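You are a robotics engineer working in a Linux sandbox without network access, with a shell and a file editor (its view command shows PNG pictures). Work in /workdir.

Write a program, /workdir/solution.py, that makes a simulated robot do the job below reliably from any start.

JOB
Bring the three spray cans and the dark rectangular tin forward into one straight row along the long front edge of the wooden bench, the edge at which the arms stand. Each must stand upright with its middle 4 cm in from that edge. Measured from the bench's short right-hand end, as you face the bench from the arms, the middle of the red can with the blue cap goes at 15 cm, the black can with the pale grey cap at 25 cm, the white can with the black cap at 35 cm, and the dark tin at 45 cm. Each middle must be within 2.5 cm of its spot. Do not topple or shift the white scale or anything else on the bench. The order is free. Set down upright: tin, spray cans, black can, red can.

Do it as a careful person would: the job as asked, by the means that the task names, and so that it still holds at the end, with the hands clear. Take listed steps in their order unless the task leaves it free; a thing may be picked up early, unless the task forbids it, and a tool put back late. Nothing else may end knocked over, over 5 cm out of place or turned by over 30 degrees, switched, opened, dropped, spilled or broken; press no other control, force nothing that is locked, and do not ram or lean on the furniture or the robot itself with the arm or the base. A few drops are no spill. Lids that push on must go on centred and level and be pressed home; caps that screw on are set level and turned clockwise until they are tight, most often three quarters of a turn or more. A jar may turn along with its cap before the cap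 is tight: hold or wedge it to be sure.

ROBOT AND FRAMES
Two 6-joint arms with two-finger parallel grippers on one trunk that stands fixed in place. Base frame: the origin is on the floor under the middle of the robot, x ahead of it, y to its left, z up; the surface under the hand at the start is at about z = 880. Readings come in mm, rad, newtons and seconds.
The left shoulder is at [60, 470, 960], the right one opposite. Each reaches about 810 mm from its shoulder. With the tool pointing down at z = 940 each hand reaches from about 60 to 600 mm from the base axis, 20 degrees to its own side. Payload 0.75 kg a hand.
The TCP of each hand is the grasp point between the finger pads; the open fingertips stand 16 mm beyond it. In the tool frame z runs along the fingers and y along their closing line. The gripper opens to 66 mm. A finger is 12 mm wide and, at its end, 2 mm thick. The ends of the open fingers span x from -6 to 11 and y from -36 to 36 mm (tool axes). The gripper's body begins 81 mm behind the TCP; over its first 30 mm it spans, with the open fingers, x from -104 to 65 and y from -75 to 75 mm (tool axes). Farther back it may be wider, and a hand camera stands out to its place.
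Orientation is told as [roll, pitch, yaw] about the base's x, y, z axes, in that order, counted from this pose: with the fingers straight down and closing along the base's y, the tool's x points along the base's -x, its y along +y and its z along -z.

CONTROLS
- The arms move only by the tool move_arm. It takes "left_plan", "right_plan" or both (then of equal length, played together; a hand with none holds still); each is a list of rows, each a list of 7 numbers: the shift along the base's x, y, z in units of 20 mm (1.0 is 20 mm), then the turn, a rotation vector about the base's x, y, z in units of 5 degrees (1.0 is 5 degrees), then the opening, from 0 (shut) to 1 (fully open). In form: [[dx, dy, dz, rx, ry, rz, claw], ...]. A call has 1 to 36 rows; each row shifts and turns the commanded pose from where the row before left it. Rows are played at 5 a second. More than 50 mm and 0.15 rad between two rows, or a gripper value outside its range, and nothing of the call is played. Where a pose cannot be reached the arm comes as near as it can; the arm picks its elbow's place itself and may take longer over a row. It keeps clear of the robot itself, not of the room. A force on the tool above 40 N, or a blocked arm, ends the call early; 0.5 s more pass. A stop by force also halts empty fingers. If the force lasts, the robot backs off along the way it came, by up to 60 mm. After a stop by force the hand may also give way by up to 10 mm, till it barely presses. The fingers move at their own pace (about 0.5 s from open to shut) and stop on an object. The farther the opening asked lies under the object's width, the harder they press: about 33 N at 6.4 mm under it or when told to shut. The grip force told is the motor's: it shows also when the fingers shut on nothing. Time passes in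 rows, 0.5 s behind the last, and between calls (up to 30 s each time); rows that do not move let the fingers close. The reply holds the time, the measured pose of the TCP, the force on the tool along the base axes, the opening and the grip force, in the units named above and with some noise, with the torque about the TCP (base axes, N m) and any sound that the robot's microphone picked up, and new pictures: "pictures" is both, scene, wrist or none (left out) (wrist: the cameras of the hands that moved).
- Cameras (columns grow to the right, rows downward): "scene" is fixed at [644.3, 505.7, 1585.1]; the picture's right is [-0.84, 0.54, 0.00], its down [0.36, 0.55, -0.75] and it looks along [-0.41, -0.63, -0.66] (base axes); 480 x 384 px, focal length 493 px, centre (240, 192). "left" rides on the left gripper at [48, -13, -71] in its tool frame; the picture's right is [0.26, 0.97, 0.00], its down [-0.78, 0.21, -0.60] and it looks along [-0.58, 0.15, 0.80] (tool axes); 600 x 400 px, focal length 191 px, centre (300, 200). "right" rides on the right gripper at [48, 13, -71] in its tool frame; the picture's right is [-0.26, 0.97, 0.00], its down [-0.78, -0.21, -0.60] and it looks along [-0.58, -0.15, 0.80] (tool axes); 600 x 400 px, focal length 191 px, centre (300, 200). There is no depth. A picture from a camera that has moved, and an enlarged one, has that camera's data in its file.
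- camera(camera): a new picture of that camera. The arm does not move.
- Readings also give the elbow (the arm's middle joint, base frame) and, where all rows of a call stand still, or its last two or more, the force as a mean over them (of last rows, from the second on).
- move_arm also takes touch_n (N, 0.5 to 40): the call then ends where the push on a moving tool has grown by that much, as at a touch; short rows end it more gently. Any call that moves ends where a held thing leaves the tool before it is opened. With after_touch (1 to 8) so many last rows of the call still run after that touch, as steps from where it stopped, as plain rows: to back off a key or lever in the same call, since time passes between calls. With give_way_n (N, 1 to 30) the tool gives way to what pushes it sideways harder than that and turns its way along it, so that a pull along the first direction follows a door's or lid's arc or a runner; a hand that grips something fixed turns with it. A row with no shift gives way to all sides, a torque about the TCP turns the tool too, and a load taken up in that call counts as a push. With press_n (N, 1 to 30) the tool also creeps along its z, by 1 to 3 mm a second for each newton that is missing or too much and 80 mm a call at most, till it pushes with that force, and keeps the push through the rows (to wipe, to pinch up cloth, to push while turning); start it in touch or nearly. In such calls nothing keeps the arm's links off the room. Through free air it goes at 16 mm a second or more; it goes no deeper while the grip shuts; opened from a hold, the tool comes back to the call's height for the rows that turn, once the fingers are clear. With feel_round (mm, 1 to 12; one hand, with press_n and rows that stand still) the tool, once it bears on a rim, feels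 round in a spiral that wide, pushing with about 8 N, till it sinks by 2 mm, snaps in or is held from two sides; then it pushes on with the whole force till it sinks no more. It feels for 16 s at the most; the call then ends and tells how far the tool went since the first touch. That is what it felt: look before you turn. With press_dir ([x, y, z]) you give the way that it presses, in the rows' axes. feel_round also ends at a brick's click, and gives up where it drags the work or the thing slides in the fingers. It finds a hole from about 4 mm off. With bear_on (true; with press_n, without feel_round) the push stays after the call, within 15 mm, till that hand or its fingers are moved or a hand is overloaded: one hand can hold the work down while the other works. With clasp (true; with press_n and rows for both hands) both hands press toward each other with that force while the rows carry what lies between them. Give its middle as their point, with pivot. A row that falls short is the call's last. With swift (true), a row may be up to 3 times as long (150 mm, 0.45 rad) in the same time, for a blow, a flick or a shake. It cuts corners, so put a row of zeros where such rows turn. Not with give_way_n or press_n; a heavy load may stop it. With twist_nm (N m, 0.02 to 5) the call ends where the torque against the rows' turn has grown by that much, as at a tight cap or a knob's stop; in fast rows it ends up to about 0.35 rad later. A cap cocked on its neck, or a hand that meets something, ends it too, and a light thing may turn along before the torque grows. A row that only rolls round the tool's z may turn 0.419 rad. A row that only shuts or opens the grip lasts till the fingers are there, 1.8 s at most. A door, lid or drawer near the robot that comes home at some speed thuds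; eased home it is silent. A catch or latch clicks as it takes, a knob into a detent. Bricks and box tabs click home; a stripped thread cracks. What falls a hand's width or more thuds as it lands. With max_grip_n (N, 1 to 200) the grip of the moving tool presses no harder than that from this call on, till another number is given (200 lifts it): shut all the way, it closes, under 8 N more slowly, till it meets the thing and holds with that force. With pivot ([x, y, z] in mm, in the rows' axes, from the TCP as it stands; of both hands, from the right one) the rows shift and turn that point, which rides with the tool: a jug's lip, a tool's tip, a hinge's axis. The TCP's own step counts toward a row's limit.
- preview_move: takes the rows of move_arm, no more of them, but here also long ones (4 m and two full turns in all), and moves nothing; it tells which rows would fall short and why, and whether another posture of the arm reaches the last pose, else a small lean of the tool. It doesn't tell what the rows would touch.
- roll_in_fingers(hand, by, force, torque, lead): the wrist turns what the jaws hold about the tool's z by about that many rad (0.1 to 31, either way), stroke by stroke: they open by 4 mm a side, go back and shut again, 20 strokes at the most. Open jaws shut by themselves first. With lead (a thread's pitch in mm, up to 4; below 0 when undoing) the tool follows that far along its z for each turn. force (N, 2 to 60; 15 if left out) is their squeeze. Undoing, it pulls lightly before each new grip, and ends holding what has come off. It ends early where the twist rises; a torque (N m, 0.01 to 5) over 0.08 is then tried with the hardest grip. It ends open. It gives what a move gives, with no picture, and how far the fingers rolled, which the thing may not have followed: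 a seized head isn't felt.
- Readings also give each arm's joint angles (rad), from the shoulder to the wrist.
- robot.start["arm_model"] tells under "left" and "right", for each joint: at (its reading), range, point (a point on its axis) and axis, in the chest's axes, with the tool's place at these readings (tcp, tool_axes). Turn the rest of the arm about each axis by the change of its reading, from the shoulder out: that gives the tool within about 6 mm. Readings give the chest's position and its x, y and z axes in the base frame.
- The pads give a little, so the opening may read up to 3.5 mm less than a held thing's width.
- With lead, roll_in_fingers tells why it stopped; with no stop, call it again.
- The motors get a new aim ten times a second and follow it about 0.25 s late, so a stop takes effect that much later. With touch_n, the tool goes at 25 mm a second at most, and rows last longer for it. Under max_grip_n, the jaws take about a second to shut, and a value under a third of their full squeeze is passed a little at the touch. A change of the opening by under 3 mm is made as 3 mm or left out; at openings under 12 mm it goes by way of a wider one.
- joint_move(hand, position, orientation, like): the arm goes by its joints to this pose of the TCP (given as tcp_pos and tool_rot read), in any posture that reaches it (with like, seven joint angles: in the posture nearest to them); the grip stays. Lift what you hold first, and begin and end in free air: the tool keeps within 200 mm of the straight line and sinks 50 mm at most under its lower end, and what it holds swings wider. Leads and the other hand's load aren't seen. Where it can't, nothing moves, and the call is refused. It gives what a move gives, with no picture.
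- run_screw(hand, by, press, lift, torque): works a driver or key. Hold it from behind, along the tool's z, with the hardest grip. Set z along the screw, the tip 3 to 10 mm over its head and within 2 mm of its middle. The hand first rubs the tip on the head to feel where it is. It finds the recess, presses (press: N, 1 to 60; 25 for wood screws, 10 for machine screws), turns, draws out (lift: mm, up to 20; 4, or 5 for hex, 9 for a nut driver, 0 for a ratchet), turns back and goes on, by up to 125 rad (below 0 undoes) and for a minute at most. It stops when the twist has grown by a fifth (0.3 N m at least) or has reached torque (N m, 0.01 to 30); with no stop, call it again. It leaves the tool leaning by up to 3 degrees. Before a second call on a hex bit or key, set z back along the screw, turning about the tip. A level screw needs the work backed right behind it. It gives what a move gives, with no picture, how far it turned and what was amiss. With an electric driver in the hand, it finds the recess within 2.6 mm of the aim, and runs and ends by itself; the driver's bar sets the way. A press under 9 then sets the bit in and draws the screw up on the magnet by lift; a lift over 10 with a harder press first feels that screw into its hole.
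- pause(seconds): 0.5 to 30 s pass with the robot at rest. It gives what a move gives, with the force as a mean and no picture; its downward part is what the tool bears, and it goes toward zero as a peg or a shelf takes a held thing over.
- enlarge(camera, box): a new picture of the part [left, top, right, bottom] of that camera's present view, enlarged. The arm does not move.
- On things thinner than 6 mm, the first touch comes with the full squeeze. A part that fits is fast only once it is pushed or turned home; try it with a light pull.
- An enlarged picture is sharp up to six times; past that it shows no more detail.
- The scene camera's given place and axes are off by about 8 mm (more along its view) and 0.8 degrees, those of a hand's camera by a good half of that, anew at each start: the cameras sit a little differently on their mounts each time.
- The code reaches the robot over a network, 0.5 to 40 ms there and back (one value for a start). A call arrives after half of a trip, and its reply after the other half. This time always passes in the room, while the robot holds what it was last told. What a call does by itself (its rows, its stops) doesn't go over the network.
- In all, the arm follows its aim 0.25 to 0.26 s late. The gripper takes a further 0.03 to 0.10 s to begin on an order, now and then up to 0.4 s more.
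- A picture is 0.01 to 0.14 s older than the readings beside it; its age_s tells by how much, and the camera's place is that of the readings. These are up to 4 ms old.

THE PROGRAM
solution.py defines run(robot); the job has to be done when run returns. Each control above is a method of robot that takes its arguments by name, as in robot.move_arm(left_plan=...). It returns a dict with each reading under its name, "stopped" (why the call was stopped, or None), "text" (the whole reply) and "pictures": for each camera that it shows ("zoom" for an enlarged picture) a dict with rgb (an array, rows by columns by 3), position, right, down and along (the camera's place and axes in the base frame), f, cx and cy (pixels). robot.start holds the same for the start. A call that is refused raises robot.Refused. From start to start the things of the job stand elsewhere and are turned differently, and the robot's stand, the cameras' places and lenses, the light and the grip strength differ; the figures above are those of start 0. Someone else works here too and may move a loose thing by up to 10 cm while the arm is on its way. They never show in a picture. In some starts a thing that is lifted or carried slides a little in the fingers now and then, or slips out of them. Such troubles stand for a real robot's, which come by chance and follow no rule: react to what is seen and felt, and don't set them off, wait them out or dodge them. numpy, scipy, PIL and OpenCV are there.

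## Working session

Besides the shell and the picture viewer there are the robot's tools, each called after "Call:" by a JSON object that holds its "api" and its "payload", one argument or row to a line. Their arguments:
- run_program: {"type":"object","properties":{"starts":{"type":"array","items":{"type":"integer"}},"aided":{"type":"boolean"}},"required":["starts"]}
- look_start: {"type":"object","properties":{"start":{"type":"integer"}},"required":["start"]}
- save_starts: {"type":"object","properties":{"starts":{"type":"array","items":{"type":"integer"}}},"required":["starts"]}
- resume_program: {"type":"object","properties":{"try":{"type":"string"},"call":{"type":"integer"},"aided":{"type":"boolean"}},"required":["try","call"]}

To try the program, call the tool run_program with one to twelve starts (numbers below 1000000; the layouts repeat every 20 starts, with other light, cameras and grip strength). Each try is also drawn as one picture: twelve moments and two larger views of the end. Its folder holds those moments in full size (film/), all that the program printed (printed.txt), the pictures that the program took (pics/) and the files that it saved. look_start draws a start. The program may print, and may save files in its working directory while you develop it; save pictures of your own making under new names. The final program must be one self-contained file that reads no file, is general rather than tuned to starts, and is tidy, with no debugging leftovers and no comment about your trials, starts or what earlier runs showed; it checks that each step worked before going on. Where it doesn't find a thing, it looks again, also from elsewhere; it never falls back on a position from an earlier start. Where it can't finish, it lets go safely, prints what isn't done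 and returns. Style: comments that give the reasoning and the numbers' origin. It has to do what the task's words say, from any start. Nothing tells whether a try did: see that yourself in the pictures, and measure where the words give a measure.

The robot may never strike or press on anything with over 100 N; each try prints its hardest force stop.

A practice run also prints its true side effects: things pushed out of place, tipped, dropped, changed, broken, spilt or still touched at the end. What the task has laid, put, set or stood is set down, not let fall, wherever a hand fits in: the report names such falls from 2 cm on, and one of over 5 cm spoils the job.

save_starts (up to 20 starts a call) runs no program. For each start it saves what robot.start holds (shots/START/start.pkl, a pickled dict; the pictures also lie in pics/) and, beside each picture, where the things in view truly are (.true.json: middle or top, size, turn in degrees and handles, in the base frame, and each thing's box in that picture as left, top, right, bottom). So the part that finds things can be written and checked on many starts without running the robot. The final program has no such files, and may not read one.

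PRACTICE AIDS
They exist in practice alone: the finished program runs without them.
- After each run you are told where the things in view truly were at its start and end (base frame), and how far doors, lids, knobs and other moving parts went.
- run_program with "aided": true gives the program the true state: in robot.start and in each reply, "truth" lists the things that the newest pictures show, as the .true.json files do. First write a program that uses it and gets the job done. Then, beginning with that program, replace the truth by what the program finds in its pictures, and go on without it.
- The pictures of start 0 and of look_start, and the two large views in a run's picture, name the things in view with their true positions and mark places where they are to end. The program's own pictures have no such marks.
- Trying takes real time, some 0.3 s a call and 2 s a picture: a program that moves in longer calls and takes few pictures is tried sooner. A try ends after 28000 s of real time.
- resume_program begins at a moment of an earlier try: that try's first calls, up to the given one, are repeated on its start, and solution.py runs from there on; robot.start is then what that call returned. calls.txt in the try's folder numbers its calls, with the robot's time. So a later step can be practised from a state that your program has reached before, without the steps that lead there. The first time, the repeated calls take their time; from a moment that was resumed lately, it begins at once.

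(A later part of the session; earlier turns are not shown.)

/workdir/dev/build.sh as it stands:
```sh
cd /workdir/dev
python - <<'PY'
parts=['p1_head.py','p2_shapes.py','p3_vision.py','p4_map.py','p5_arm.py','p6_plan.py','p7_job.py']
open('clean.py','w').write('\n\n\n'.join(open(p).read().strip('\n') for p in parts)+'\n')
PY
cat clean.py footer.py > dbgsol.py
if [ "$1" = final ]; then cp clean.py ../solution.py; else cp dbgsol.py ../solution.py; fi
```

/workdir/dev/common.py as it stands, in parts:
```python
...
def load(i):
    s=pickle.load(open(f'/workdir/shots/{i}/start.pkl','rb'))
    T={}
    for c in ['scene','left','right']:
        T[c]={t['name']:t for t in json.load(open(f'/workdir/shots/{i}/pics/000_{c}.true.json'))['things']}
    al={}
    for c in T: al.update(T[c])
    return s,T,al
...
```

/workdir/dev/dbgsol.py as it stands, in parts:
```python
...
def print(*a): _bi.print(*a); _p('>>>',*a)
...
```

Call:
{"api": "run_program", "payload": {
  "starts": [600,621,642,663,684,705,726,747,768,789,810,831]
}}

```text
start 600: the program ran to its end; ended at 195 s after 179 calls; force stops 0; side effects: none; picture: runs/013_start600/film.png
truly, at the start (base frame, mm): chalk line tin middle [386.0, 230.0, 937.0], turned -94.0 degrees; island north edge top [330.0, 750.0, 880.0], turned 90.0 degrees; primer spray can middle [435.0, -127.0, 975.0], turned 173.0 degrees; cutting oil can middle [496.0, -256.0, 970.0], turned -52.0 degrees; leak finder can middle [424.0, -354.0, 965.0], turned -24.0 degrees; scale tare button middle [425.0, -30.0, 919.0], slid to -0.0 (shut 0.0, open 4.0); label printer plug middle [636.0, 570.0, 1020.0], turned -90.0 degrees; ground fault test button middle [641.0, 378.0, 1025.0], slid to -0.0 (shut 0.0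, open 4.0); label printer cord middle [565.0, 594.0, 918.0]; ground fault reset button middle [641.0, 342.0, 1025.0], slid to -0.0 (shut 0.0, open 4.0); label printer lid middle [528.0, 750.0, 964.0], turned to -0.0 degrees (shut 0.0, open 95.0); outlet tester middle [624.0, 230.0, 1020.0], turned -90.0 degrees; label printer middle [478.0, 750.0, 920.0], turned -90.0 degrees; parts scale middle [500.0, 30.0, 900.0], turned -90.0 degrees
truly, at the end (base frame, mm): chalk line tin middle [291.0, 47.0, 937.0], turned -94.0 degrees; island north edge top [330.0, 750.0, 880.0], turned 90.0 degrees; primer spray can middle [288.0, -47.0, 975.0], turned 176.0 degrees; cutting oil can middle [289.0, -147.0, 970.0], turned -37.0 degrees; leak finder can middle [291.0, -247.0, 965.0], turned -25.0 degrees; print button middle [458.0, 705.0, 934.0], slid to -0.0 (shut 0.0, open 4.0); label printer plug middle [636.0, 570.0, 1020.0], turned -90.0 degrees; ground fault test button middle [641.0, 378.0, 1025.0], slid to -0.0 (shut 0.0, open 4.0); label printer cord middle [565.0, 594.0, 918.0]; ground fault reset button middle [641.0, 342.0, 1025.0], slid to -0.0 (shut 0.0, open 4.0)
truly, parts that move: scale tare button slides from 0 (shut) to 4 (open) mm: -0 at the start, -0 to -0 on the way, -0 at the end; ground fault test button slides from 0 (shut) to 4 (open) mm: -0 at the start, -0 to -0 on the way, -0 at the end; ground fault reset button slides from 0 (shut) to 4 (open) mm: -0 at the start, -0 to -0 on the way, -0 at the end; label printer lid turns from 0 (shut) to 95 (open) degrees: -0 at the start, -0 to -0 on the way, -0 at the end; fuses drawer slides from 0 (shut) to 270 (open) mm: 0 at the start, 0 to 0 on the way, 0 at the end; test pump lever turns from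 0 (shut) to 28 (open) degrees: -0 at the start, -0 to -0 on the way, -0 at the end; print button slides from 0 (shut) to 4 (open) mm: -0 at the start, -0 to -0 on the way, -0 at the end
Planning anew: the white can has slid in the fingers.
Done: the red can stands 1 mm from its spot.
Done: the black can stands 2 mm from its spot.
Done: the white can stands 3 mm from its spot.
Done: the tin stands 4 mm from its spot.

start 621: the program ran to its end; ended at 188 s after 163 calls; force stops 0; side effects: none; picture: runs/013_start621/film.png
truly, at the start (base frame, mm): chalk line tin middle [381.0, 250.0, 937.0], turned -100.0 degrees; primer spray can middle [440.0, -72.0, 975.0], turned -134.0 degrees; cutting oil can middle [487.0, -198.0, 970.0], turned -119.0 degrees; leak finder can middle [411.0, -254.0, 965.0], turned 12.0 degrees; scale tare button middle [425.0, 20.0, 919.0], slid to -0.0 (shut 0.0, open 4.0); parts scale middle [500.0, 80.0, 900.0], turned -90.0 degrees; outlet tester middle [624.0, 280.0, 1020.0], turned -90.0 degrees
truly, at the end (base frame, mm): chalk line tin middle [292.0, 99.0, 937.0], turned -85.0 degrees; island north edge top [330.0, 800.0, 880.0], turned 90.0 degrees; primer spray can middle [288.0, 1.0, 975.0], turned -134.0 degrees; cutting oil can middle [290.0, -100.0, 970.0], turned -119.0 degrees; leak finder can middle [291.0, -196.0, 965.0], turned 14.0 degrees; ground fault test button middle [641.0, 428.0, 1025.0], slid to -0.0 (shut 0.0, open 4.0); ground fault reset button middle [641.0, 392.0, 1025.0], slid to -0.0 (shut 0.0, open 4.0); print button middle [458.0, 755.0, 934.0], slid to -0.0 (shut 0.0, open 4.0); outlet tester middle [624.0, 280.0, 1020.0], turned -90.0 degrees
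truly, parts that move: scale tare button slides from 0 (shut) to 4 (open) mm: -0 at the start, -0 to -0 on the way, -0 at the end; ground fault test button slides from 0 (shut) to 4 (open) mm: -0 at the start, -0 to -0 on the way, -0 at the end; ground fault reset button slides from 0 (shut) to 4 (open) mm: -0 at the start, -0 to -0 on the way, -0 at the end; print button slides from 0 (shut) to 4 (open) mm: -0 at the start, -0 to -0 on the way, -0 at the end; fuses drawer slides from 0 (shut) to 270 (open) mm: 0 at the start, 0 to 0 on the way, 0 at the end; test pump lever turns from 0 (shut) to 28 (open) degrees: -0 at the start, -0 to -0 on the way, -0 at the end
Done: the red can stands 3 mm from its spot.
Done: the black can stands 0 mm from its spot.
Done: the white can stands 2 mm from its spot.
Done: the tin stands 3 mm from its spot.

start 642: the program ran to its end; ended at 169 s after 152 calls; force stops 0; side effects: none; picture: runs/013_start642/film.png
truly, at the start (base frame, mm): chalk line tin middle [364.0, 226.0, 937.0], turned 88.0 degrees; island north edge top [330.0, 750.0, 880.0], turned 90.0 degrees; primer spray can middle [402.0, -174.0, 975.0], turned 77.0 degrees; cutting oil can middle [480.0, -261.0, 970.0], turned -161.0 degrees; leak finder can middle [402.0, -337.0, 965.0], turned -77.0 degrees; label printer plug middle [636.0, 570.0, 1020.0], turned -90.0 degrees; label printer cord middle [565.0, 594.0, 918.0]; ground fault test button middle [641.0, 378.0, 1025.0], slid to -0.0 (shut 0.0, open 4.0); ground fault reset button middle [641.0, 342.0, 1025.0], slid to -0.0 (shut 0.0, open 4.0); print button middle [458.0, 705.0, 934.0], slid to -0.0 (shut 0.0, open 4.0); scale tare button middle [425.0, -30.0, 919.0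], slid to -0.0 (shut 0.0, open 4.0); label printer lid middle [528.0, 750.0, 964.0], turned to -0.0 degrees (shut 0.0, open 95.0); outlet tester middle [624.0, 230.0, 1020.0], turned -90.0 degrees; label printer middle [478.0, 750.0, 920.0], turned -90.0 degrees; parts scale middle [500.0, 30.0, 900.0], turned -90.0 degrees
truly, at the end (base frame, mm): chalk line tin middle [292.0, 49.0, 937.0], turned 87.0 degrees; island north edge top [330.0, 750.0, 880.0], turned 90.0 degrees; primer spray can middle [291.0, -48.0, 975.0], turned 77.0 degrees; cutting oil can middle [289.0, -148.0, 970.0], turned -162.0 degrees; leak finder can middle [291.0, -247.0, 965.0], turned -77.0 degrees; print button middle [458.0, 705.0, 934.0], slid to -0.0 (shut 0.0, open 4.0); ground fault test button middle [641.0, 378.0, 1025.0], slid to -0.0 (shut 0.0, open 4.0); ground fault reset button middle [641.0, 342.0, 1025.0], slid to -0.0 (shut 0.0, open 4.0)
truly, parts that move: ground fault test button slides from 0 (shut) to 4 (open) mm: -0 at the start, -0 to -0 on the way, -0 at the end; ground fault reset button slides from 0 (shut) to 4 (open) mm: -0 at the start, -0 to -0 on the way, -0 at the end; print button slides from 0 (shut) to 4 (open) mm: -0 at the start, -0 to -0 on the way, -0 at the end; scale tare button slides from 0 (shut) to 4 (open) mm: -0 at the start, -0 to -0 on the way, -0 at the end; label printer lid turns from 0 (shut) to 95 (open) degrees: -0 at the start, -0 to -0 on the way, -0 at the end; fuses drawer slides from 0 (shut) to 270 (open) mm: 0 at the start, 0 to 0 on the way, 0 at the end; test pump lever turns from 0 (shut) to 28 (open) degrees: -0 at the start, -0 to -0 on the way, -0 at the end
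Done: the red can stands 2 mm from its spot.
Done: the black can stands 1 mm from its spot.
Done: the white can stands 2 mm from its spot.
Done: the tin stands 3 mm from its spot.

start 663: the program ran to its end; ended at 177 s after 154 calls; force stops 0; side effects: none; picture: runs/013_start663/film.png
truly, at the start (base frame, mm): chalk line tin middle [433.0, 317.0, 937.0], turned 173.0 degrees; primer spray can middle [456.0, -62.0, 975.0], turned -89.0 degrees; cutting oil can middle [540.0, -130.0, 970.0], turned 90.0 degrees; leak finder can middle [467.0, -168.0, 965.0], turned 26.0 degrees; scale tare button middle [475.0, 70.0, 919.0], slid to -0.0 (shut 0.0, open 4.0); parts scale middle [550.0, 130.0, 900.0], turned -90.0 degrees
truly, at the end (base frame, mm): chalk line tin middle [340.0, 150.0, 937.0], turned 87.0 degrees; island north edge top [380.0, 850.0, 880.0], turned 90.0 degrees; primer spray can middle [331.0, 45.0, 975.0], turned -88.0 degrees; cutting oil can middle [341.0, -48.0, 970.0], turned 89.0 degrees; leak finder can middle [342.0, -148.0, 965.0], turned 27.0 degrees
truly, parts that move: scale tare button slides from 0 (shut) to 4 (open) mm: -0 at the start, -0 to -0 on the way, -0 at the end; ground fault reset button slides from 0 (shut) to 4 (open) mm: -0 at the start, -0 to -0 on the way, -0 at the end; ground fault test button slides from 0 (shut) to 4 (open) mm: -0 at the start, -0 to -0 on the way, -0 at the end; fuses drawer slides from 0 (shut) to 270 (open) mm: 0 at the start, 0 to 0 on the way, 0 at the end; test pump lever turns from 0 (shut) to 28 (open) degrees: -0 at the start, -0 to -0 on the way, -0 at the end
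Done: the red can stands 2 mm from its spot.
Done: the black can stands 1 mm from its spot.
Done: the white can stands 11 mm from its spot.
Done: the tin stands 1 mm from its spot.

start 684: the program ran to its end; ended at 205 s after 180 calls; force stops 0; side effects: none; picture: runs/013_start684/film.png
truly, at the start (base frame, mm): chalk line tin middle [423.0, 299.0, 937.0], turned -99.0 degrees; primer spray can middle [456.0, -116.0, 975.0], turned 114.0 degrees; cutting oil can middle [506.0, -207.0, 970.0], turned -115.0 degrees; leak finder can middle [476.0, -289.0, 965.0], turned -73.0 degrees; scale tare button middle [475.0, 20.0, 919.0], slid to -0.0 (shut 0.0, open 4.0); parts scale middle [550.0, 80.0, 900.0], turned -90.0 degrees
truly, at the end (base frame, mm): chalk line tin middle [344.0, 97.0, 937.0], turned -83.0 degrees; island north edge top [380.0, 800.0, 880.0], turned 90.0 degrees; primer spray can middle [340.0, 2.0, 975.0], turned 145.0 degrees; cutting oil can middle [341.0, -99.0, 970.0], turned -40.0 degrees; leak finder can middle [338.0, -199.0, 965.0], turned -76.0 degrees
truly, parts that move: scale tare button slides from 0 (shut) to 4 (open) mm: -0 at the start, -0 to -0 on the way, -0 at the end; ground fault reset button slides from 0 (shut) to 4 (open) mm: -0 at the start, -0 to -0 on the way, -0 at the end; ground fault test button slides from 0 (shut) to 4 (open) mm: -0 at the start, -0 to -0 on the way, -0 at the end; fuses drawer slides from 0 (shut) to 270 (open) mm: 0 at the start, 0 to 0 on the way, 0 at the end
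Planning anew: the red can has slid in the fingers.
Done: the red can stands 3 mm from its spot.
Done: the black can stands 1 mm from its spot.
Done: the white can stands 3 mm from its spot.
Done: the tin stands 4 mm from its spot.

start 705: the program ran to its end; ended at 168 s after 153 calls; force stops 0; side effects: none; picture: runs/013_start705/film.png
truly, at the start (base frame, mm): chalk line tin middle [396.0, 179.0, 937.0], turned -84.0 degrees; primer spray can middle [400.0, -121.0, 975.0], turned 133.0 degrees; cutting oil can middle [485.0, -197.0, 970.0], turned 88.0 degrees; leak finder can middle [421.0, -325.0, 965.0], turned -30.0 degrees; scale tare button middle [425.0, -30.0, 919.0], slid to -0.0 (shut 0.0, open 4.0); parts scale middle [500.0, 30.0, 900.0], turned -90.0 degrees; outlet tester middle [624.0, 230.0, 1020.0], turned -90.0 degrees
truly, at the end (base frame, mm): chalk line tin middle [289.0, 53.0, 937.0], turned -85.0 degrees; island north edge top [330.0, 750.0, 880.0], turned 90.0 degrees; primer spray can middle [291.0, -48.0, 975.0], turned 133.0 degrees; cutting oil can middle [289.0, -148.0, 970.0], turned 88.0 degrees; leak finder can middle [290.0, -251.0, 965.0], turned -30.0 degrees; print button middle [458.0, 705.0, 934.0], slid to -0.0 (shut 0.0, open 4.0); label printer plug middle [636.0, 570.0, 1020.0], turned -90.0 degrees; ground fault test button middle [641.0, 378.0, 1025.0], slid to -0.0 (shut 0.0, open 4.0); label printer cord middle [565.0, 594.0, 918.0]; ground fault reset button middle [641.0, 342.0, 1025.0], slid to -0.0 (shut 0.0, open 4.0)
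truly, parts that move: scale tare button slides from 0 (shut) to 4 (open) mm: -0 at the start, -0 to -0 on the way, -0 at the end; ground fault reset button slides from 0 (shut) to 4 (open) mm: -0 at the start, -0 to -0 on the way, -0 at the end; ground fault test button slides from 0 (shut) to 4 (open) mm: -0 at the start, -0 to -0 on the way, -0 at the end; fuses drawer slides from 0 (shut) to 270 (open) mm: 0 at the start, 0 to 0 on the way, 0 at the end; test pump lever turns from 0 (shut) to 28 (open) degrees: -0 at the start, -0 to -0 on the way, -0 at the end; print button slides from 0 (shut) to 4 (open) mm: -0 at the start, -0 to -0 on the way, -0 at the end
Done: the red can stands 3 mm from its spot.
Done: the black can stands 1 mm from its spot.
Done: the white can stands 1 mm from its spot.
Done: the tin stands 2 mm from its spot.

start 726: the program ran to its end; ended at 241 s after 214 calls; force stops 0; side effects: none; picture: runs/013_start726/film.png
truly, at the start (base frame, mm): chalk line tin middle [490.0, 310.0, 937.0], turned 180.0 degrees; primer spray can middle [513.0, -68.0, 975.0], turned -150.0 degrees; cutting oil can middle [558.0, -168.0, 970.0], turned -94.0 degrees; leak finder can middle [529.0, -243.0, 965.0], turned -11.0 degrees; scale tare button middle [525.0, 20.0, 919.0], slid to -0.0 (shut 0.0, open 4.0); parts scale middle [600.0, 80.0, 900.0], turned -90.0 degrees
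truly, at the end (base frame, mm): chalk line tin middle [390.0, 100.0, 937.0], turned 90.0 degrees; island north edge top [430.0, 800.0, 880.0], turned 90.0 degrees; primer spray can middle [391.0, 3.0, 975.0], turned -151.0 degrees; cutting oil can middle [392.0, -96.0, 970.0], turned -99.0 degrees; leak finder can middle [391.0, -199.0, 965.0], turned -10.0 degrees
truly, parts that move: scale tare button slides from 0 (shut) to 4 (open) mm: -0 at the start, -0 to -0 on the way, -0 at the end; ground fault reset button slides from 0 (shut) to 4 (open) mm: -0 at the start, -0 to -0 on the way, -0 at the end; ground fault test button slides from 0 (shut) to 4 (open) mm: -0 at the start, -0 to -0 on the way, -0 at the end; fuses drawer slides from 0 (shut) to 270 (open) mm: 0 at the start, 0 to 0 on the way, 0 at the end
Planning anew: the black can has slid in the fingers.
Planning anew: the black can has slid in the fingers.
Done: the red can stands 1 mm from its spot.
Done: the black can stands 2 mm from its spot.
Done: the white can stands 1 mm from its spot.
Done: the tin stands 1 mm from its spot.

start 747: the program ran to its end; ended at 178 s after 161 calls; force stops 0; side effects: none; picture: runs/013_start747/film.png
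truly, at the start (base frame, mm): chalk line tin middle [433.0, 293.0, 937.0], turned 101.0 degrees; primer spray can middle [469.0, -11.0, 975.0], turned 5.0 degrees; cutting oil can middle [498.0, -130.0, 970.0], turned 176.0 degrees; leak finder can middle [469.0, -253.0, 965.0], turned 124.0 degrees; scale tare button middle [475.0, 70.0, 919.0], slid to -0.0 (shut 0.0, open 4.0); parts scale middle [550.0, 130.0, 900.0], turned -90.0 degrees
truly, at the end (base frame, mm): chalk line tin middle [341.0, 147.0, 937.0], turned 86.0 degrees; island north edge top [380.0, 850.0, 880.0], turned 90.0 degrees; primer spray can middle [343.0, 47.0, 975.0], turned 5.0 degrees; cutting oil can middle [341.0, -46.0, 970.0], turned -169.0 degrees; leak finder can middle [339.0, -149.0, 965.0], turned 124.0 degrees
truly, parts that move: scale tare button slides from 0 (shut) to 4 (open) mm: -0 at the start, -0 to -0 on the way, -0 at the end; ground fault reset button slides from 0 (shut) to 4 (open) mm: -0 at the start, -0 to -0 on the way, -0 at the end; fuses drawer slides from 0 (shut) to 270 (open) mm: 0 at the start, 0 to 0 on the way, 0 at the end
Done: the red can stands 1 mm from its spot.
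Done: the black can stands 3 mm from its spot.
Done: the white can stands 4 mm from its spot.
Done: the tin stands 1 mm from its spot.

start 768: the program ran to its end; ended at 248 s after 221 calls; force stops 0; side effects: none; picture: runs/013_start768/film.png
truly, at the start (base frame, mm): chalk line tin middle [375.0, 275.0, 937.0], turned -86.0 degrees; primer spray can middle [405.0, -83.0, 975.0], turned 147.0 degrees; cutting oil can middle [490.0, -180.0, 970.0], turned 90.0 degrees; leak finder can middle [429.0, -202.0, 965.0], turned -96.0 degrees; scale tare button middle [425.0, 20.0, 919.0], slid to -0.0 (shut 0.0, open 4.0); parts scale middle [500.0, 80.0, 900.0], turned -90.0 degrees; outlet tester middle [624.0, 280.0, 1020.0], turned -90.0 degrees
truly, at the end (base frame, mm): chalk line tin middle [292.0, 102.0, 937.0], turned -86.0 degrees; island north edge top [330.0, 800.0, 880.0], turned 90.0 degrees; primer spray can middle [284.0, 1.0, 975.0], turned 150.0 degrees; cutting oil can middle [290.0, -97.0, 970.0], turned 105.0 degrees; leak finder can middle [289.0, -197.0, 965.0], turned -99.0 degrees; ground fault test button middle [641.0, 428.0, 1025.0], slid to -0.0 (shut 0.0, open 4.0); ground fault reset button middle [641.0, 392.0, 1025.0], slid to -0.0 (shut 0.0, open 4.0); print button middle [458.0, 755.0, 934.0], slid to -0.0 (shut 0.0, open 4.0); label printer plug middle [636.0, 620.0, 1020.0], turned -90.0 degrees; outlet tester middle [624.0, 280.0, 1020.0], turned -90.0 degrees; label printer cord middle [565.0, 644.0, 918.0]
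truly, parts that move: scale tare button slides from 0 (shut) to 4 (open) mm: -0 at the start, -0 to -0 on the way, -0 at the end; ground fault reset button slides from 0 (shut) to 4 (open) mm: -0 at the start, -0 to -0 on the way, -0 at the end; ground fault test button slides from 0 (shut) to 4 (open) mm: -0 at the start, -0 to -0 on the way, -0 at the end; fuses drawer slides from 0 (shut) to 270 (open) mm: 0 at the start, 0 to 0 on the way, 0 at the end; test pump lever turns from 0 (shut) to 28 (open) degrees: -0 at the start, -0 to -0 on the way, -0 at the end; print button slides from 0 (shut) to 4 (open) mm: -0 at the start, -0 to -0 on the way, -0 at the end
Planning anew: the white can has slid in the fingers.
Planning anew: the red can has slid in the fingers.
Done: the red can stands 2 mm from its spot.
Done: the black can stands 0 mm from its spot.
Done: the white can stands 6 mm from its spot.
Done: the tin stands 3 mm from its spot.

start 789: the program ran to its end; ended at 213 s after 190 calls; force stops 0; side effects: none; picture: runs/013_start789/film.png
truly, at the start (base frame, mm): chalk line tin middle [384.0, 330.0, 937.0], turned 94.0 degrees; primer spray can middle [434.0, -32.0, 975.0], turned 132.0 degrees; cutting oil can middle [495.0, -171.0, 970.0], turned 100.0 degrees; leak finder can middle [443.0, -276.0, 965.0], turned 82.0 degrees; scale tare button middle [425.0, 70.0, 919.0], slid to -0.0 (shut 0.0, open 4.0); parts scale middle [500.0, 130.0, 900.0], turned -90.0 degrees; outlet tester middle [624.0, 330.0, 1020.0], turned -90.0 degrees
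truly, at the end (base frame, mm): chalk line tin middle [292.0, 144.0, 937.0], turned 93.0 degrees; island north edge top [330.0, 850.0, 880.0], turned 90.0 degrees; primer spray can middle [280.0, 50.0, 975.0], turned 127.0 degrees; cutting oil can middle [292.0, -50.0, 970.0], turned 130.0 degrees; leak finder can middle [292.0, -151.0, 965.0], turned 89.0 degrees; ground fault test button middle [641.0, 478.0, 1025.0], slid to -0.0 (shut 0.0, open 4.0); ground fault reset button middle [641.0, 442.0, 1025.0], slid to -0.0 (shut 0.0, open 4.0); outlet tester middle [624.0, 330.0, 1020.0], turned -90.0 degrees
truly, parts that move: scale tare button slides from 0 (shut) to 4 (open) mm: -0 at the start, -0 to -0 on the way, -0 at the end; ground fault reset button slides from 0 (shut) to 4 (open) mm: -0 at the start, -0 to -0 on the way, -0 at the end; ground fault test button slides from 0 (shut) to 4 (open) mm: -0 at the start, -0 to -0 on the way, -0 at the end; test pump lever turns from 0 (shut) to 28 (open) degrees: -0 at the start, -0 to -0 on the way, -0 at the end
Planning anew: the white can has slid in the fingers.
Done: the red can stands 3 mm from its spot.
Done: the black can stands 2 mm from its spot.
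Done: the white can stands 10 mm from its spot.
Done: the tin stands 4 mm from its spot.

start 810: the program ran to its end; ended at 175 s after 158 calls; force stops 0; side effects: none; picture: runs/013_start810/film.png
truly, at the start (base frame, mm): chalk line tin middle [404.0, 191.0, 937.0], turned -100.0 degrees; primer spray can middle [412.0, -163.0, 975.0], turned -55.0 degrees; cutting oil can middle [477.0, -252.0, 970.0], turned -5.0 degrees; leak finder can middle [441.0, -381.0, 965.0], turned -112.0 degrees; scale tare button middle [425.0, -30.0, 919.0], slid to -0.0 (shut 0.0, open 4.0); parts scale middle [500.0, 30.0, 900.0], turned -90.0 degrees; outlet tester middle [624.0, 230.0, 1020.0], turned -90.0 degrees
truly, at the end (base frame, mm): chalk line tin middle [291.0, 48.0, 937.0], turned -86.0 degrees; island north edge top [330.0, 750.0, 880.0], turned 90.0 degrees; primer spray can middle [292.0, -50.0, 975.0], turned -55.0 degrees; cutting oil can middle [289.0, -148.0, 970.0], turned -2.0 degrees; leak finder can middle [290.0, -250.0, 965.0], turned -106.0 degrees; print button middle [458.0, 705.0, 934.0], slid to -0.0 (shut 0.0, open 4.0); ground fault test button middle [641.0, 378.0, 1025.0], slid to -0.0 (shut 0.0, open 4.0); label printer cord middle [565.0, 594.0, 918.0]; ground fault reset button middle [641.0, 342.0, 1025.0], slid to -0.0 (shut 0.0, open 4.0)
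truly, parts that move: scale tare button slides from 0 (shut) to 4 (open) mm: -0 at the start, -0 to -0 on the way, -0 at the end; ground fault reset button slides from 0 (shut) to 4 (open) mm: -0 at the start, -0 to -0 on the way, -0 at the end; ground fault test button slides from 0 (shut) to 4 (open) mm: -0 at the start, -0 to -0 on the way, -0 at the end; fuses drawer slides from 0 (shut) to 270 (open) mm: 0 at the start, 0 to 0 on the way, 0 at the end; test pump lever turns from 0 (shut) to 28 (open) degrees: -0 at the start, -0 to -0 on the way, -0 at the end; print button slides from 0 (shut) to 4 (open) mm: -0 at the start, -0 to -0 on the way, -0 at the end
Planning anew: the red can has slid in the fingers.
Done: the red can stands 1 mm from its spot.
Done: the black can stands 2 mm from its spot.
Done: the white can stands 2 mm from its spot.
Done: the tin stands 1 mm from its spot.

start 831: the program ran to its end; ended at 242 s after 209 calls; force stops 0; side effects: none; picture: runs/013_start831/film.png
truly, at the start (base frame, mm): chalk line tin middle [385.0, 305.0, 937.0], turned -90.0 degrees; island north edge top [330.0, 850.0, 880.0], turned 90.0 degrees; primer spray can middle [415.0, -52.0, 975.0], turned -180.0 degrees; cutting oil can middle [482.0, -139.0, 970.0], turned -92.0 degrees; leak finder can middle [440.0, -212.0, 965.0], turned -63.0 degrees; scale tare button middle [425.0, 70.0, 919.0], slid to -0.0 (shut 0.0, open 4.0); parts scale middle [500.0, 130.0, 900.0], turned -90.0 degrees; outlet tester middle [624.0, 330.0, 1020.0], turned -90.0 degrees
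truly, at the end (base frame, mm): chalk line tin middle [292.0, 150.0, 937.0], turned -91.0 degrees; island north edge top [330.0, 850.0, 880.0], turned 90.0 degrees; primer spray can middle [290.0, 51.0, 975.0], turned -180.0 degrees; cutting oil can middle [291.0, -50.0, 970.0], turned 20.0 degrees; leak finder can middle [291.0, -152.0, 965.0], turned -66.0 degrees; ground fault test button middle [641.0, 478.0, 1025.0], slid to -0.0 (shut 0.0, open 4.0); ground fault reset button middle [641.0, 442.0, 1025.0], slid to -0.0 (shut 0.0, open 4.0); outlet tester middle [624.0, 330.0, 1020.0], turned -90.0 degrees
truly, parts that move: scale tare button slides from 0 (shut) to 4 (open) mm: -0 at the start, -0 to -0 on the way, -0 at the end; ground fault reset button slides from 0 (shut) to 4 (open) mm: -0 at the start, -0 to -0 on the way, -0 at the end; ground fault test button slides from 0 (shut) to 4 (open) mm: -0 at the start, -0 to -0 on the way, -0 at the end; fuses drawer slides from 0 (shut) to 270 (open) mm: 0 at the start, 0 to 0 on the way, 0 at the end; test pump lever turns from 0 (shut) to 28 (open) degrees: -0 at the start, -0 to -0 on the way, -0 at the end
Planning anew: the white can has slid in the fingers.
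Planning anew: the black can has slid in the fingers.
Done: the red can stands 4 mm from its spot.
Done: the black can stands 2 mm from its spot.
Done: the white can stands 1 mm from its spot.
Done: the tin stands 2 mm from its spot.
```

```bash
cd /workdir; ls runs/013_start768 runs/013_start768/film; cat > dev/miss.py <<'EOF'
import numpy as np
def rep(rows):
    for s,(sx,sy),ends in rows:
        c=np.array([sx-250,sy-430.])
        print(s,[round(float(np.hypot(*(np.array(e)-c-(40,a))))) for e,a in zip(ends,(450,350,250,150))],'(tin, white, black, red)')
if __name__=='__main__': rep([
(600,(500,30),[(291,47),(288,-47),(289,-147),(291,-247)]),
(621,(500,80),[(292,99),(288,1),(290,-100),(291,-196)]),
(642,(500,30),[(292,49),(291,-48),(289,-148),(291,-247)]),
(663,(550,130),[(340,150),(331,45),(341,-48),(342,-148)]),
(684,(550,80),[(344,97),(340,2),(341,-99),(338,-199)]),
(705,(500,30),[(289,53),(291,-48),(289,-148),(290,-251)]),
(726,(600,80),[(390,100),(391,3),(392,-96),(391,-199)]),
(747,(550,130),[(341,147),(343,47),(341,-46),(339,-149)]),
(768,(500,80),[(292,102),(284,1),(290,-97),(289,-197)]),
(789,(500,130),[(292,144),(280,50),(292,-50),(292,-151)]),
(810,(500,30),[(291,48),(292,-50),(289,-148),(290,-250)]),
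(831,(500,130),[(292,150),(290,51),(291,-50),(291,-152)])])
EOF
python dev/miss.py
```

```text
runs/013_start768:
calls.txt
film
film.png
pics
printed.txt
solution.py

runs/013_start768/film:
00_0s.png
01_14s.png
02_47s.png
03_63s.png
04_82s.png
05_110s.png
06_126s.png
07_160s.png
08_182s.png
09_204s.png
10_243s.png
11_248s.png
600 [3, 4, 3, 3] (tin, white, black, red)
621 [2, 2, 0, 4] (tin, white, black, red)
642 [2, 2, 2, 3] (tin, white, black, red)
663 [0, 10, 2, 3] (tin, white, black, red)
684 [5, 2, 1, 2] (tin, white, black, red)
705 [3, 2, 2, 1] (tin, white, black, red)
726 [0, 3, 4, 1] (tin, white, black, red)
747 [3, 4, 4, 1] (tin, white, black, red)
768 [3, 6, 3, 3] (tin, white, black, red)
789 [6, 10, 2, 2] (tin, white, black, red)
810 [2, 2, 2, 0] (tin, white, black, red)
831 [2, 1, 1, 2] (tin, white, black, red)
```

View /workdir/runs/013_start789/film.png

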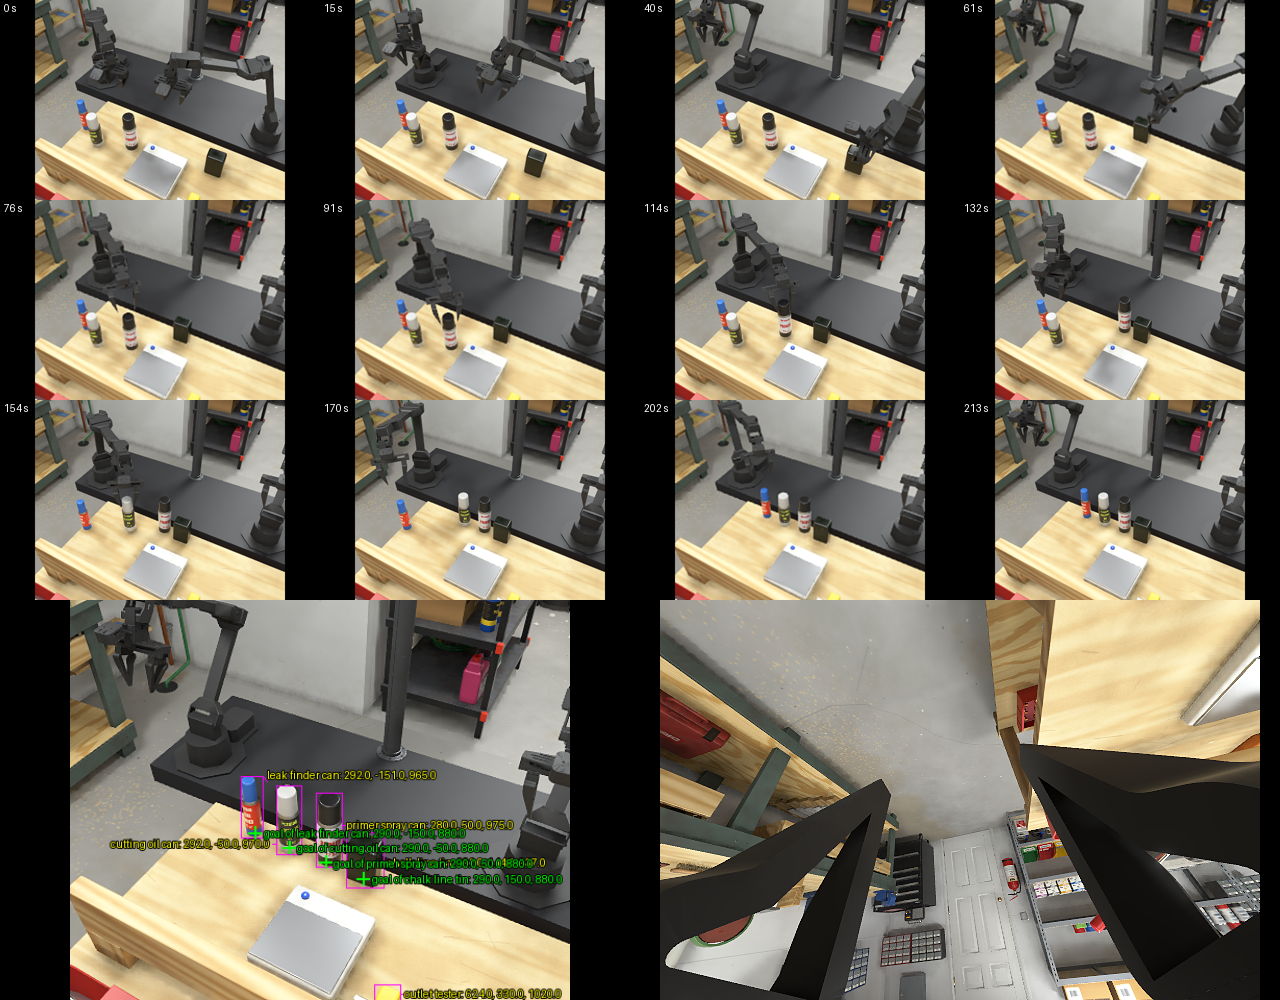

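```bash
cd /workdir; cp solution.py dev/final_v1.py; sh dev/build.sh; tail -3 solution.py | cut -c1-80
```

```text
    finally:
        if type(robot).__name__!='Replay':
            _pk.dump(_R.log,open('log.pkl','wb')); _pk.dump(_STATES,open('states
```

Call:
{"api": "run_program", "payload": {
  "starts": [663,789],
  "aided": true
}}

```text
start 663: the program ran to its end; ended at 177 s after 157 calls; force stops 0; side effects: none; picture: runs/014_start663/film.png
truly, at the start (base frame, mm): chalk line tin middle [433.0, 317.0, 937.0], turned 173.0 degrees; primer spray can middle [456.0, -62.0, 975.0], turned -89.0 degrees; cutting oil can middle [540.0, -130.0, 970.0], turned 90.0 degrees; leak finder can middle [467.0, -168.0, 965.0], turned 26.0 degrees; scale tare button middle [475.0, 70.0, 919.0], slid to -0.0 (shut 0.0, open 4.0); parts scale middle [550.0, 130.0, 900.0], turned -90.0 degrees
truly, at the end (base frame, mm): chalk line tin middle [340.0, 149.0, 937.0], turned 87.0 degrees; island north edge top [380.0, 850.0, 880.0], turned 90.0 degrees; primer spray can middle [331.0, 47.0, 975.0], turned -88.0 degrees; cutting oil can middle [341.0, -49.0, 970.0], turned 90.0 degrees; leak finder can middle [341.0, -148.0, 965.0], turned 26.0 degrees
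truly, parts that move: scale tare button slides from 0 (shut) to 4 (open) mm: -0 at the start, -0 to -0 on the way, -0 at the end; ground fault reset button slides from 0 (shut) to 4 (open) mm: -0 at the start, -0 to -0 on the way, -0 at the end; ground fault test button slides from 0 (shut) to 4 (open) mm: -0 at the start, -0 to -0 on the way, -0 at the end; fuses drawer slides from 0 (shut) to 270 (open) mm: 0 at the start, 0 to 0 on the way, 0 at the end; test pump lever turns from 0 (shut) to 28 (open) degrees: -0 at the start, -0 to -0 on the way, -0 at the end
Done: the red can stands 2 mm from its spot.
Done: the black can stands 1 mm from its spot.
Done: the white can stands 10 mm from its spot.
Done: the tin stands 2 mm from its spot.

start 789: the program ran to its end; ended at 189 s after 171 calls; force stops 0; side effects: none; picture: runs/014_start789/film.png
truly, at the start (base frame, mm): chalk line tin middle [384.0, 330.0, 937.0], turned 94.0 degrees; primer spray can middle [434.0, -32.0, 975.0], turned 132.0 degrees; cutting oil can middle [495.0, -171.0, 970.0], turned 100.0 degrees; leak finder can middle [443.0, -276.0, 965.0], turned 82.0 degrees; scale tare button middle [425.0, 70.0, 919.0], slid to -0.0 (shut 0.0, open 4.0); parts scale middle [500.0, 130.0, 900.0], turned -90.0 degrees; outlet tester middle [624.0, 330.0, 1020.0], turned -90.0 degrees
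truly, at the end (base frame, mm): chalk line tin middle [291.0, 144.0, 937.0], turned 93.0 degrees; island north edge top [330.0, 850.0, 880.0], turned 90.0 degrees; primer spray can middle [281.0, 49.0, 975.0], turned 132.0 degrees; cutting oil can middle [295.0, -51.0, 970.0], turned 130.0 degrees; leak finder can middle [291.0, -150.0, 965.0], turned 82.0 degrees; ground fault test button middle [641.0, 478.0, 1025.0], slid to -0.0 (shut 0.0, open 4.0); ground fault reset button middle [641.0, 442.0, 1025.0], slid to -0.0 (shut 0.0, open 4.0); outlet tester middle [624.0, 330.0, 1020.0], turned -90.0 degrees
truly, parts that move: scale tare button slides from 0 (shut) to 4 (open) mm: -0 at the start, -0 to -0 on the way, -0 at the end; ground fault reset button slides from 0 (shut) to 4 (open) mm: -0 at the start, -0 to -0 on the way, -0 at the end; ground fault test button slides from 0 (shut) to 4 (open) mm: -0 at the start, -0 to -0 on the way, -0 at the end; test pump lever turns from 0 (shut) to 28 (open) degrees: -0 at the start, -0 to -0 on the way, -0 at the end
Done: the red can stands 1 mm from its spot.
Done: the black can stands 5 mm from its spot.
Done: the white can stands 9 mm from its spot.
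Done: the tin stands 2 mm from its spot.
```

```bash
cd /workdir; cp dev/final_v1.py solution.py; for s in 663 789; do echo == $s; awk '/^PLAN/{p=($2=="white")} p' runs/014_start$s/dbg.txt | tail -22 | cut -c1-200; done; python - <<'EOF'
import pickle,numpy as np
for s in (663,789):
    L=pickle.load(open(f'/workdir/runs/014_start{s}/log.pkl','rb'))
    last=None; print(s)
    for i,(n,k,r) in enumerate(L):
        for t in r.get('truth',[]):
            if t['name']=='primer spray can':
                c=tuple(np.round(t['centre'],0))+(t['tilt'],)
                if c!=last and c[0]<380: print('  ',i,n,[float(x) for x in c])
                last=c
EOF
```

```text
== 663
   #87 t106.7 r n6 d[13,15,-29] at[460,-61,1044] F[-14,-14,-5] w65.9  
 LOOK#88 1v b0.00 red 0.00[-4,-4,0] bla 0.60[-3,-6,0] whi 0.80[-3,-4,0] tin 0.33[-1,-4,0] sca 0.50[-1,-6,1] [0,0,0,0,0,0] 0.2s
   #89 t108.2 r n3 d[0,0,0] at[460,-60,1044] F[-14,-15,-1] w53.8  
 LOOK#90 1v b0.00 red 0.00[-4,-4,0] bla 0.61[-4,-6,0] whi 0.77[-3,-4,0]L0/1 tin 0.33[-1,-4,0] sca 0.47[-1,-6,1] [0,0,0,0,0,0] 0.2s
   #91 t109.8 r n4 d[0,0,20] at[460,-60,1058] F[-15,-16,-11] w53.8  
   #92 t110.9 r n3 d[1,0,6] at[460,-59,1060] F[-10,-10,-9] w53.8  
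 LOOK#94 2v b0.81 red 0.71[-4,-5,0] bla 0.73[-3,-6,0] whi 0.78[-2,-4,0]L1/1z16/16 tin 0.78[-2,-4,0] sca 0.83[-1,-6,1] [0,0,0,0,0,0] 0.5s
   #95 t113.1 r n6 d[-28,27,4] at[434,-33,1064] F[-9,-13,-11] w53.8  
 LOOK#96 1v b0.00 red 0.00[-4,-5,0] bla 0.70[-4,-6,0] whi 0.80[-3,-5,-1]L0/1z19/20 tin 0.65[-1,-3,0] sca 0.38[-1,-6,1] [0,0,0,0,0,0] 0.3s
   #97 t115.2 r n6 d[-33,27,0] at[402,-8,1069] F[-12,-19,-12] w53.8  
 LOOK#99 2v b0.80 red 0.52[-4,-5,0] bla 0.73[-4,-6,0] whi 0.72[-2,-4,0]z24/24 tin 0.78[-1,-3,0] sca 0.85[-1,-6,1] [0,0,0,0,0,0] 0.5s
   #100 t117.4 r n6 d[-29,31,-4] at[372,24,1064] F[-11,-21,-12] w53.8  
 LOOK#101 1v b0.00 red 0.00[-4,-5,0] bla 0.52[-3,-7,0] whi 0.67[-2,-5,0]z20/20 tin 0.88[-1,-2,0] sca 0.46[-1,-6,1] [0,-1,0,0,0,0] 0.4s
   #102 t119.5 r n6 d[-29,29,0] at[344,54,1063] F[-10,-23,-14] w53.8  
 LOOK#104 2v b0.83 red 0.79[-4,-5,0] bla 0.73[-4,-7,0] whi 0.74[4,-2,-2]L1/0z16/18 tin 0.79[-1,-3,0] sca 0.82[-1,-6,1] [5,1,-3,1,-1,-1] 0.6s
   #105 t121.2 r n3 d[-5,-2,4] at[339,53,1066] F[-10,-22,-14] w53.8  
   #106 t122.7 r n5 d[-1,-3,-16] at[339,54,1046] F[9,22,8] w53.8  
   #107 t124.8 r n8 d[0,0,0] at[339,54,1046] F[8,20,8] w53.8 {'press_n': 4, 'press_dir': [0, 0, -1]} 
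 LOOK#108 1v b0.00 red 0.00[-4,-5,0] bla 0.50[-2,-10,0] whi 0.70[8,-3,-3]L1/2z-2/1 tin 0.24[-1,-2,0] sca 0.35[-1,-6,1] [3,-1,-1,0,0,0] 0.3s
   #109 t127.3 r n3 d[0,0,0] at[339,54,1046] F[-3,-6,-4] w65.9  
   #110 t129.8 r n10 d[-42,-40,82] at[298,16,1118] F[1,0,-9] w65.9  
 LOOK#112 2v b0.82 red 0.79[-4,-5,0] bla 0.72[-3,-6,0] whi 0.77[-2,-4,0] tin 0.79[-2,-4,0] sca 0.83[-1,-6,1] [-7,2,2,-1,1,1] 0.4s
== 789
   #62 t79.7 r n3 d[0,1,4] at[434,-23,1045] F[-12,-15,-8] w65.9  
 LOOK#63 1v b0.00 red 0.00[4,3,0] bla 0.50[4,5,0] whi 0.80[2,5,0] tin 0.00[1,6,0] sca 0.53[2,7,1] [0,0,0,0,0,0] 0.2s
   #64 t81.2 r n3 d[0,0,0] at[434,-23,1046] F[-5,-7,1] w54.7  
 LOOK#65 1v b0.00 red 0.00[4,3,0] bla 0.52[4,6,0] whi 0.84[2,4,0] tin 0.00[1,6,0] sca 0.53[2,7,1] [0,0,0,0,0,0] 0.2s
   #66 t82.8 r n4 d[0,0,20] at[434,-24,1059] F[-13,-16,-12] w54.7  
   #67 t84.0 r n3 d[1,1,7] at[434,-22,1067] F[-15,-17,-13] w54.7  
 LOOK#69 2v b0.48 red 0.61[4,3,0] bla 0.66[5,4,0] whi 0.80[2,5,0]z22/22 tin 0.62[1,7,0] sca 0.69[2,7,1] [0,0,0,0,0,0] 0.4s
   #70 t86.2 r n6 d[-40,4,-2] at[398,-13,1050] F[14,22,2] w54.7  
 LOOK#71 1v b0.00 red 0.00[4,3,0] bla 0.67[4,5,0] whi 0.76[1,5,1]L2/2z5/4 tin 0.37[0,7,0] sca 0.62[2,7,1] [0,0,1,0,0,0] 0.3s
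   #72 t88.5 r n7 d[-43,16,15] at[356,3,1067] F[8,14,-2] w54.7  
 LOOK#74 2v b0.34 red 0.59[3,3,0] bla 0.70[5,4,0] whi 0.72[0,4,1]L0/1z22/21 tin 0.85[1,7,0] sca 0.74[2,7,1] [0,-1,0,0,0,0] 0.5s
   #75 t90.8 r n6 d[-32,31,-2] at[321,28,1080] F[-8,-20,-13] w54.7  
 LOOK#76 1v b0.00 red 0.00[3,3,0] bla 0.21[5,4,0] whi 0.72[0,5,1]L1/2z35/34 tin 0.72[1,7,0] sca 0.50[2,7,1] [0,0,0,0,0,0] 0.3s
   #77 t93.1 r n7 d[-32,31,-15] at[288,59,1065] F[-6,-22,-12] w54.7  
 LOOK#79 2v b0.37 red 0.56[4,3,0] bla 0.59[5,3,0] whi 0.80[6,5,1]L2/1z20/19 tin 0.62[1,8,0] sca 0.65[2,7,1] [4,0,0,0,-2,0] 0.5s
   #80 t94.8 r n3 d[-3,0,0] at[284,60,1063] F[-3,-7,-6] w54.7  
   #81 t96.4 r n5 d[0,-2,-15] at[284,60,1046] F[4,13,6] w54.7  
   #82 t98.5 r n8 d[0,0,0] at[285,61,1047] F[5,15,7] w54.7 {'press_n': 4, 'press_dir': [0, 0, -1]} 
 LOOK#83 1v b0.00 red 0.00[4,3,0] bla 0.00[5,3,0] whi 0.80[10,6,1]L1/2z2/1 tin 0.44[1,8,0] sca 0.39[2,7,1] [1,0,0,0,-1,0] 0.3s
   #84 t100.2 r n3 d[0,0,0] at[285,61,1047] F[2,7,2] w65.8  
   #85 t102.8 r n10 d[-44,-43,79] at[244,21,1114] F[1,0,-9] w65.8  
 LOOK#87 2v b0.37 red 0.59[4,3,0] bla 0.67[5,5,0] whi 0.80[1,6,0] tin 0.65[1,7,0] sca 0.66[2,7,1] [-5,0,-1,0,3,1] 0.4s
663
   100 move_arm [369.0, 22.0, 995.0, 0.0]
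   102 move_arm [340.0, 51.0, 993.0, 0.0]
   105 move_arm [334.0, 49.0, 996.0, 2.0]
   106 move_arm [333.0, 50.0, 976.0, 2.0]
   109 move_arm [331.0, 47.0, 975.0, 0.0]
789
   72 move_arm [358.0, -7.0, 996.0, 1.0]
   75 move_arm [324.0, 19.0, 1009.0, 2.0]
   77 move_arm [291.0, 48.0, 994.0, 1.0]
   80 move_arm [284.0, 50.0, 992.0, 1.0]
   81 move_arm [283.0, 49.0, 976.0, 2.0]
   82 move_arm [284.0, 50.0, 976.0, 2.0]
   84 move_arm [281.0, 49.0, 975.0, 0.0]
```

```bash
cd /workdir/dev; cat relook.py | head -60; cat t_chain.py | head -70; python relook.py 014_start789:79:0 014_start663:104:0 2>&1 | tail -5
```

```text
# re-run single looks from recorded states with the present code
import pickle,sys,types,copy,numpy as np,glob
from replay import load_run,fill
import clean as S
NM={'red can':'leak finder can','black can':'cutting oil can','white can':'primer spray can','tin':'chalk line tin','scale':'parts scale'}
class Run:
    def __init__(s,name):
        s.name=name; s.folder='/workdir/runs/'+name; s.log=load_run(s.folder); s.states=pickle.load(open(s.folder+'/states.pkl','rb'))
        s.start=s.log[0][2]
    def truth(s,n):
        T={}
        for e in s.log[:n+1]:
            for t in e[2].get('truth',[]): T[t['name']]=t
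        return {k:T[v] for k,v in NM.items() if v in T}
    def job(s,st):
        pics=iter(range(st['first'],st['n']+1))
        def camera(camera):
            r=s.log[next(pics)][2]; return fill(dict(r,pictures={c:dict(p) for c,p in r['pictures'].items()}))
        job=S.Job(types.SimpleNamespace(start=s.start,camera=camera)); st=copy.deepcopy(st)
        for b in job.layout.bodies: vars(b).update(st['bodies'][b.name])
        vars(job.scene).update(st['scene'])
        for k,(a,d) in enumerate(zip(job.arms,st['arms'])):
            vars(a).update(d)
            if 'seen_at' not in d:
                P=[x for x in s.states if x['n']<st['n'] and a.side in x['sides']]; a.seen_at=P[-1]['arms'][k]['read'] if P else (a.read[0]+500,a.read[1])
        job.held=next((b for b in job.layout.things if b.name==st['held']),None); job.in_hand=st['in_hand']
        return job
    def look(s,st):
        job=s.job(st); got={}
        up=job.layout.update
        def update(views,*a,**k): got['v']=views; return up(views,*a,**k)
        job.layout.update=update
        seen=job.look([a for a in job.arms if a.side in st['sides']],st['with_scene'])
        return job,got['v'],seen
    def at(s,n): return next(st for st in s.states if st['n']==n)
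if __name__=='__main__':
    from draw import overlay; from mont import mont
    ims=[];lab=[];R={}
    for a in sys.argv[1:]:
        r,n,*k=a.split(':'); run=R.get(r) or R.setdefault(r,Run(r)); job,views,seen=run.look(run.at(int(n))); L=job.layout
        print(a,{b.name:(b.known,b in seen,[(round(float(e.share),2),e.count,e.plain) for e in (S.evidence(v,b,L.bodies) for v in views)]) for b in L.loose})
        for j,v in enumerate(views):
            if not k or int(k[0])==j: ims.append(overlay(S,v,L.bodies,L.bodies,1.5)); lab.append(a)
    mont(ims,'/workdir/pics/replay.png',2,lab)
# chain the looks of each transfer with the present code; error of the held thing against the truth
from relook import *
import os
from multiprocessing import Pool
V=os.environ.get('V','')
if 'A' in V:
    def locate(self,view,held=None):
        marks=[b for b in self.known() if b is not held]
        if view.carrier.doubt[0,0]>3: S.align(view.carrier,[view],self.bodies,marks,self.rng)
        S.fit([view],self.bodies,marks,[view.carrier],(8,6,4))
    S.Layout.locate=locate
if 'C' in V:
    S.Scale.shows_edge=lambda self,points,eye:(self.to_local(points)[:,2]>37)|(np.linalg.norm(points-eye,axis=1)>330)
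if 'D' in V:
    S.Scale.shows_edge=lambda self,points,eye:(np.linalg.norm(points-eye,axis=1)>250)&((self.to_local(points)[:,2]>22)|(np.linalg.norm(points-eye,axis=1)>330))
def one(name):
    run=Run(name); out=[]; sts=run.states; k=0
    T0=run.truth(5)
    if 'scale' not in T0: return out
    corner=np.array(T0['scale']['centre'][:2])-[250,430]
    while k<len(sts):
        if not sts[k]['held']: k+=1; continue
        a=k
        while k<len(sts) and sts[k]['held']: k+=1
        b=a-1
        while not sts[b]['with_scene']: b-=1
        prev=None; errs=[]; flags=''
        for j in range(b,k):
            st=copy.deepcopy(sts[j])
            if prev is not None:
                for body in prev.layout.bodies: st['bodies'][body.name].update({f:getattr(body,f) for f in ('p','R','p0','R0','doubt','known')})
                st['scene']={f:getattr(prev.scene,f) for f in ('p','R','p0','R0','doubt')}
                for d,arm in zip(st['arms'],prev.arms): d.update(shift=arm.shift,twist=arm.twist,seen_at=arm.seen_at)
                if j==a:
                    arm=next(x for x in prev.arms if x.side==st['sides'][0]); t=next(x for x in prev.layout.things if x.name==st['held'])
                    st['in_hand']=((t.p-arm.p)@arm.R,arm.R.T@t.R)
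                elif j>a: st['in_hand']=prev.in_hand
            prev,views,seen=run.look(st)
            if not all(x.known for x in prev.layout.bodies): flags+=f' LOST{st["n"]}'
            if prev.held:
                if prev.held not in seen: flags+=f' UNSEEN{st["n"]}'
                e=prev.held.middle-run.truth(st['n'])[st['held']]['centre']; e[:2]-=(prev.layout.bench.to_base((40,300,0))[:2]-corner-[40,300]); errs.append(e)
        out.append((name,sts[a]['n'],sts[a]['held'],np.array(errs),flags))
    return out
if __name__=='__main__':
    names=[os.path.basename(os.path.dirname(f)) for f in sorted(glob.glob('/workdir/runs/*/states.pkl')) if '011_start220' not in f and (len(sys.argv)<2 or any(a in f for a in sys.argv[1:]))]
    with Pool(2) as p: R=sum(p.map(one,names),[])
    np.set_printoptions(precision=1,suppress=True,linewidth=150)
    for t in S.SPOTS:
        E=np.array([r[3][-1] for r in R if r[2]==t]); A=np.vstack([r[3] for r in R if r[2]==t])
        print(t,len(E),'last mean',E.mean(0),'sd',E.std(0),'max',np.abs(E).max(0),'all max',np.abs(A).max(0))
    for r in R:
        if np.abs(r[3]).max()>5: print(r[0][-8:],r[1],r[2][:3],np.abs(r[3]).max(0).round(),end='; ')
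    print([(r[0],r[2],r[4]) for r in R if r[4]])
014_start789:79:0 {'red can': (True, True, [(0.0, 0, False), (0.83, 29, True)]), 'black can': (True, True, [(0.0, 0, False), (0.73, 52, True)]), 'white can': (True, True, [(0.88, 136, True), (0.65, 43, True)]), 'tin': (True, True, [(0.49, 35, True), (0.92, 25, True)]), 'scale': (True, True, [(0.62, 21, False), (0.74, 89, True)])}
014_start663:104:0 {'red can': (True, True, [(0.0, 0, False), (0.98, 51, True)]), 'black can': (True, True, [(0.54, 81, True), (0.87, 69, True)]), 'white can': (True, True, [(0.8, 132, True), (0.19, 53, True)]), 'tin': (True, True, [(0.55, 33, True), (0.98, 51, True)]), 'scale': (True, True, [(0.43, 23, False), (0.91, 102, True)])}
```

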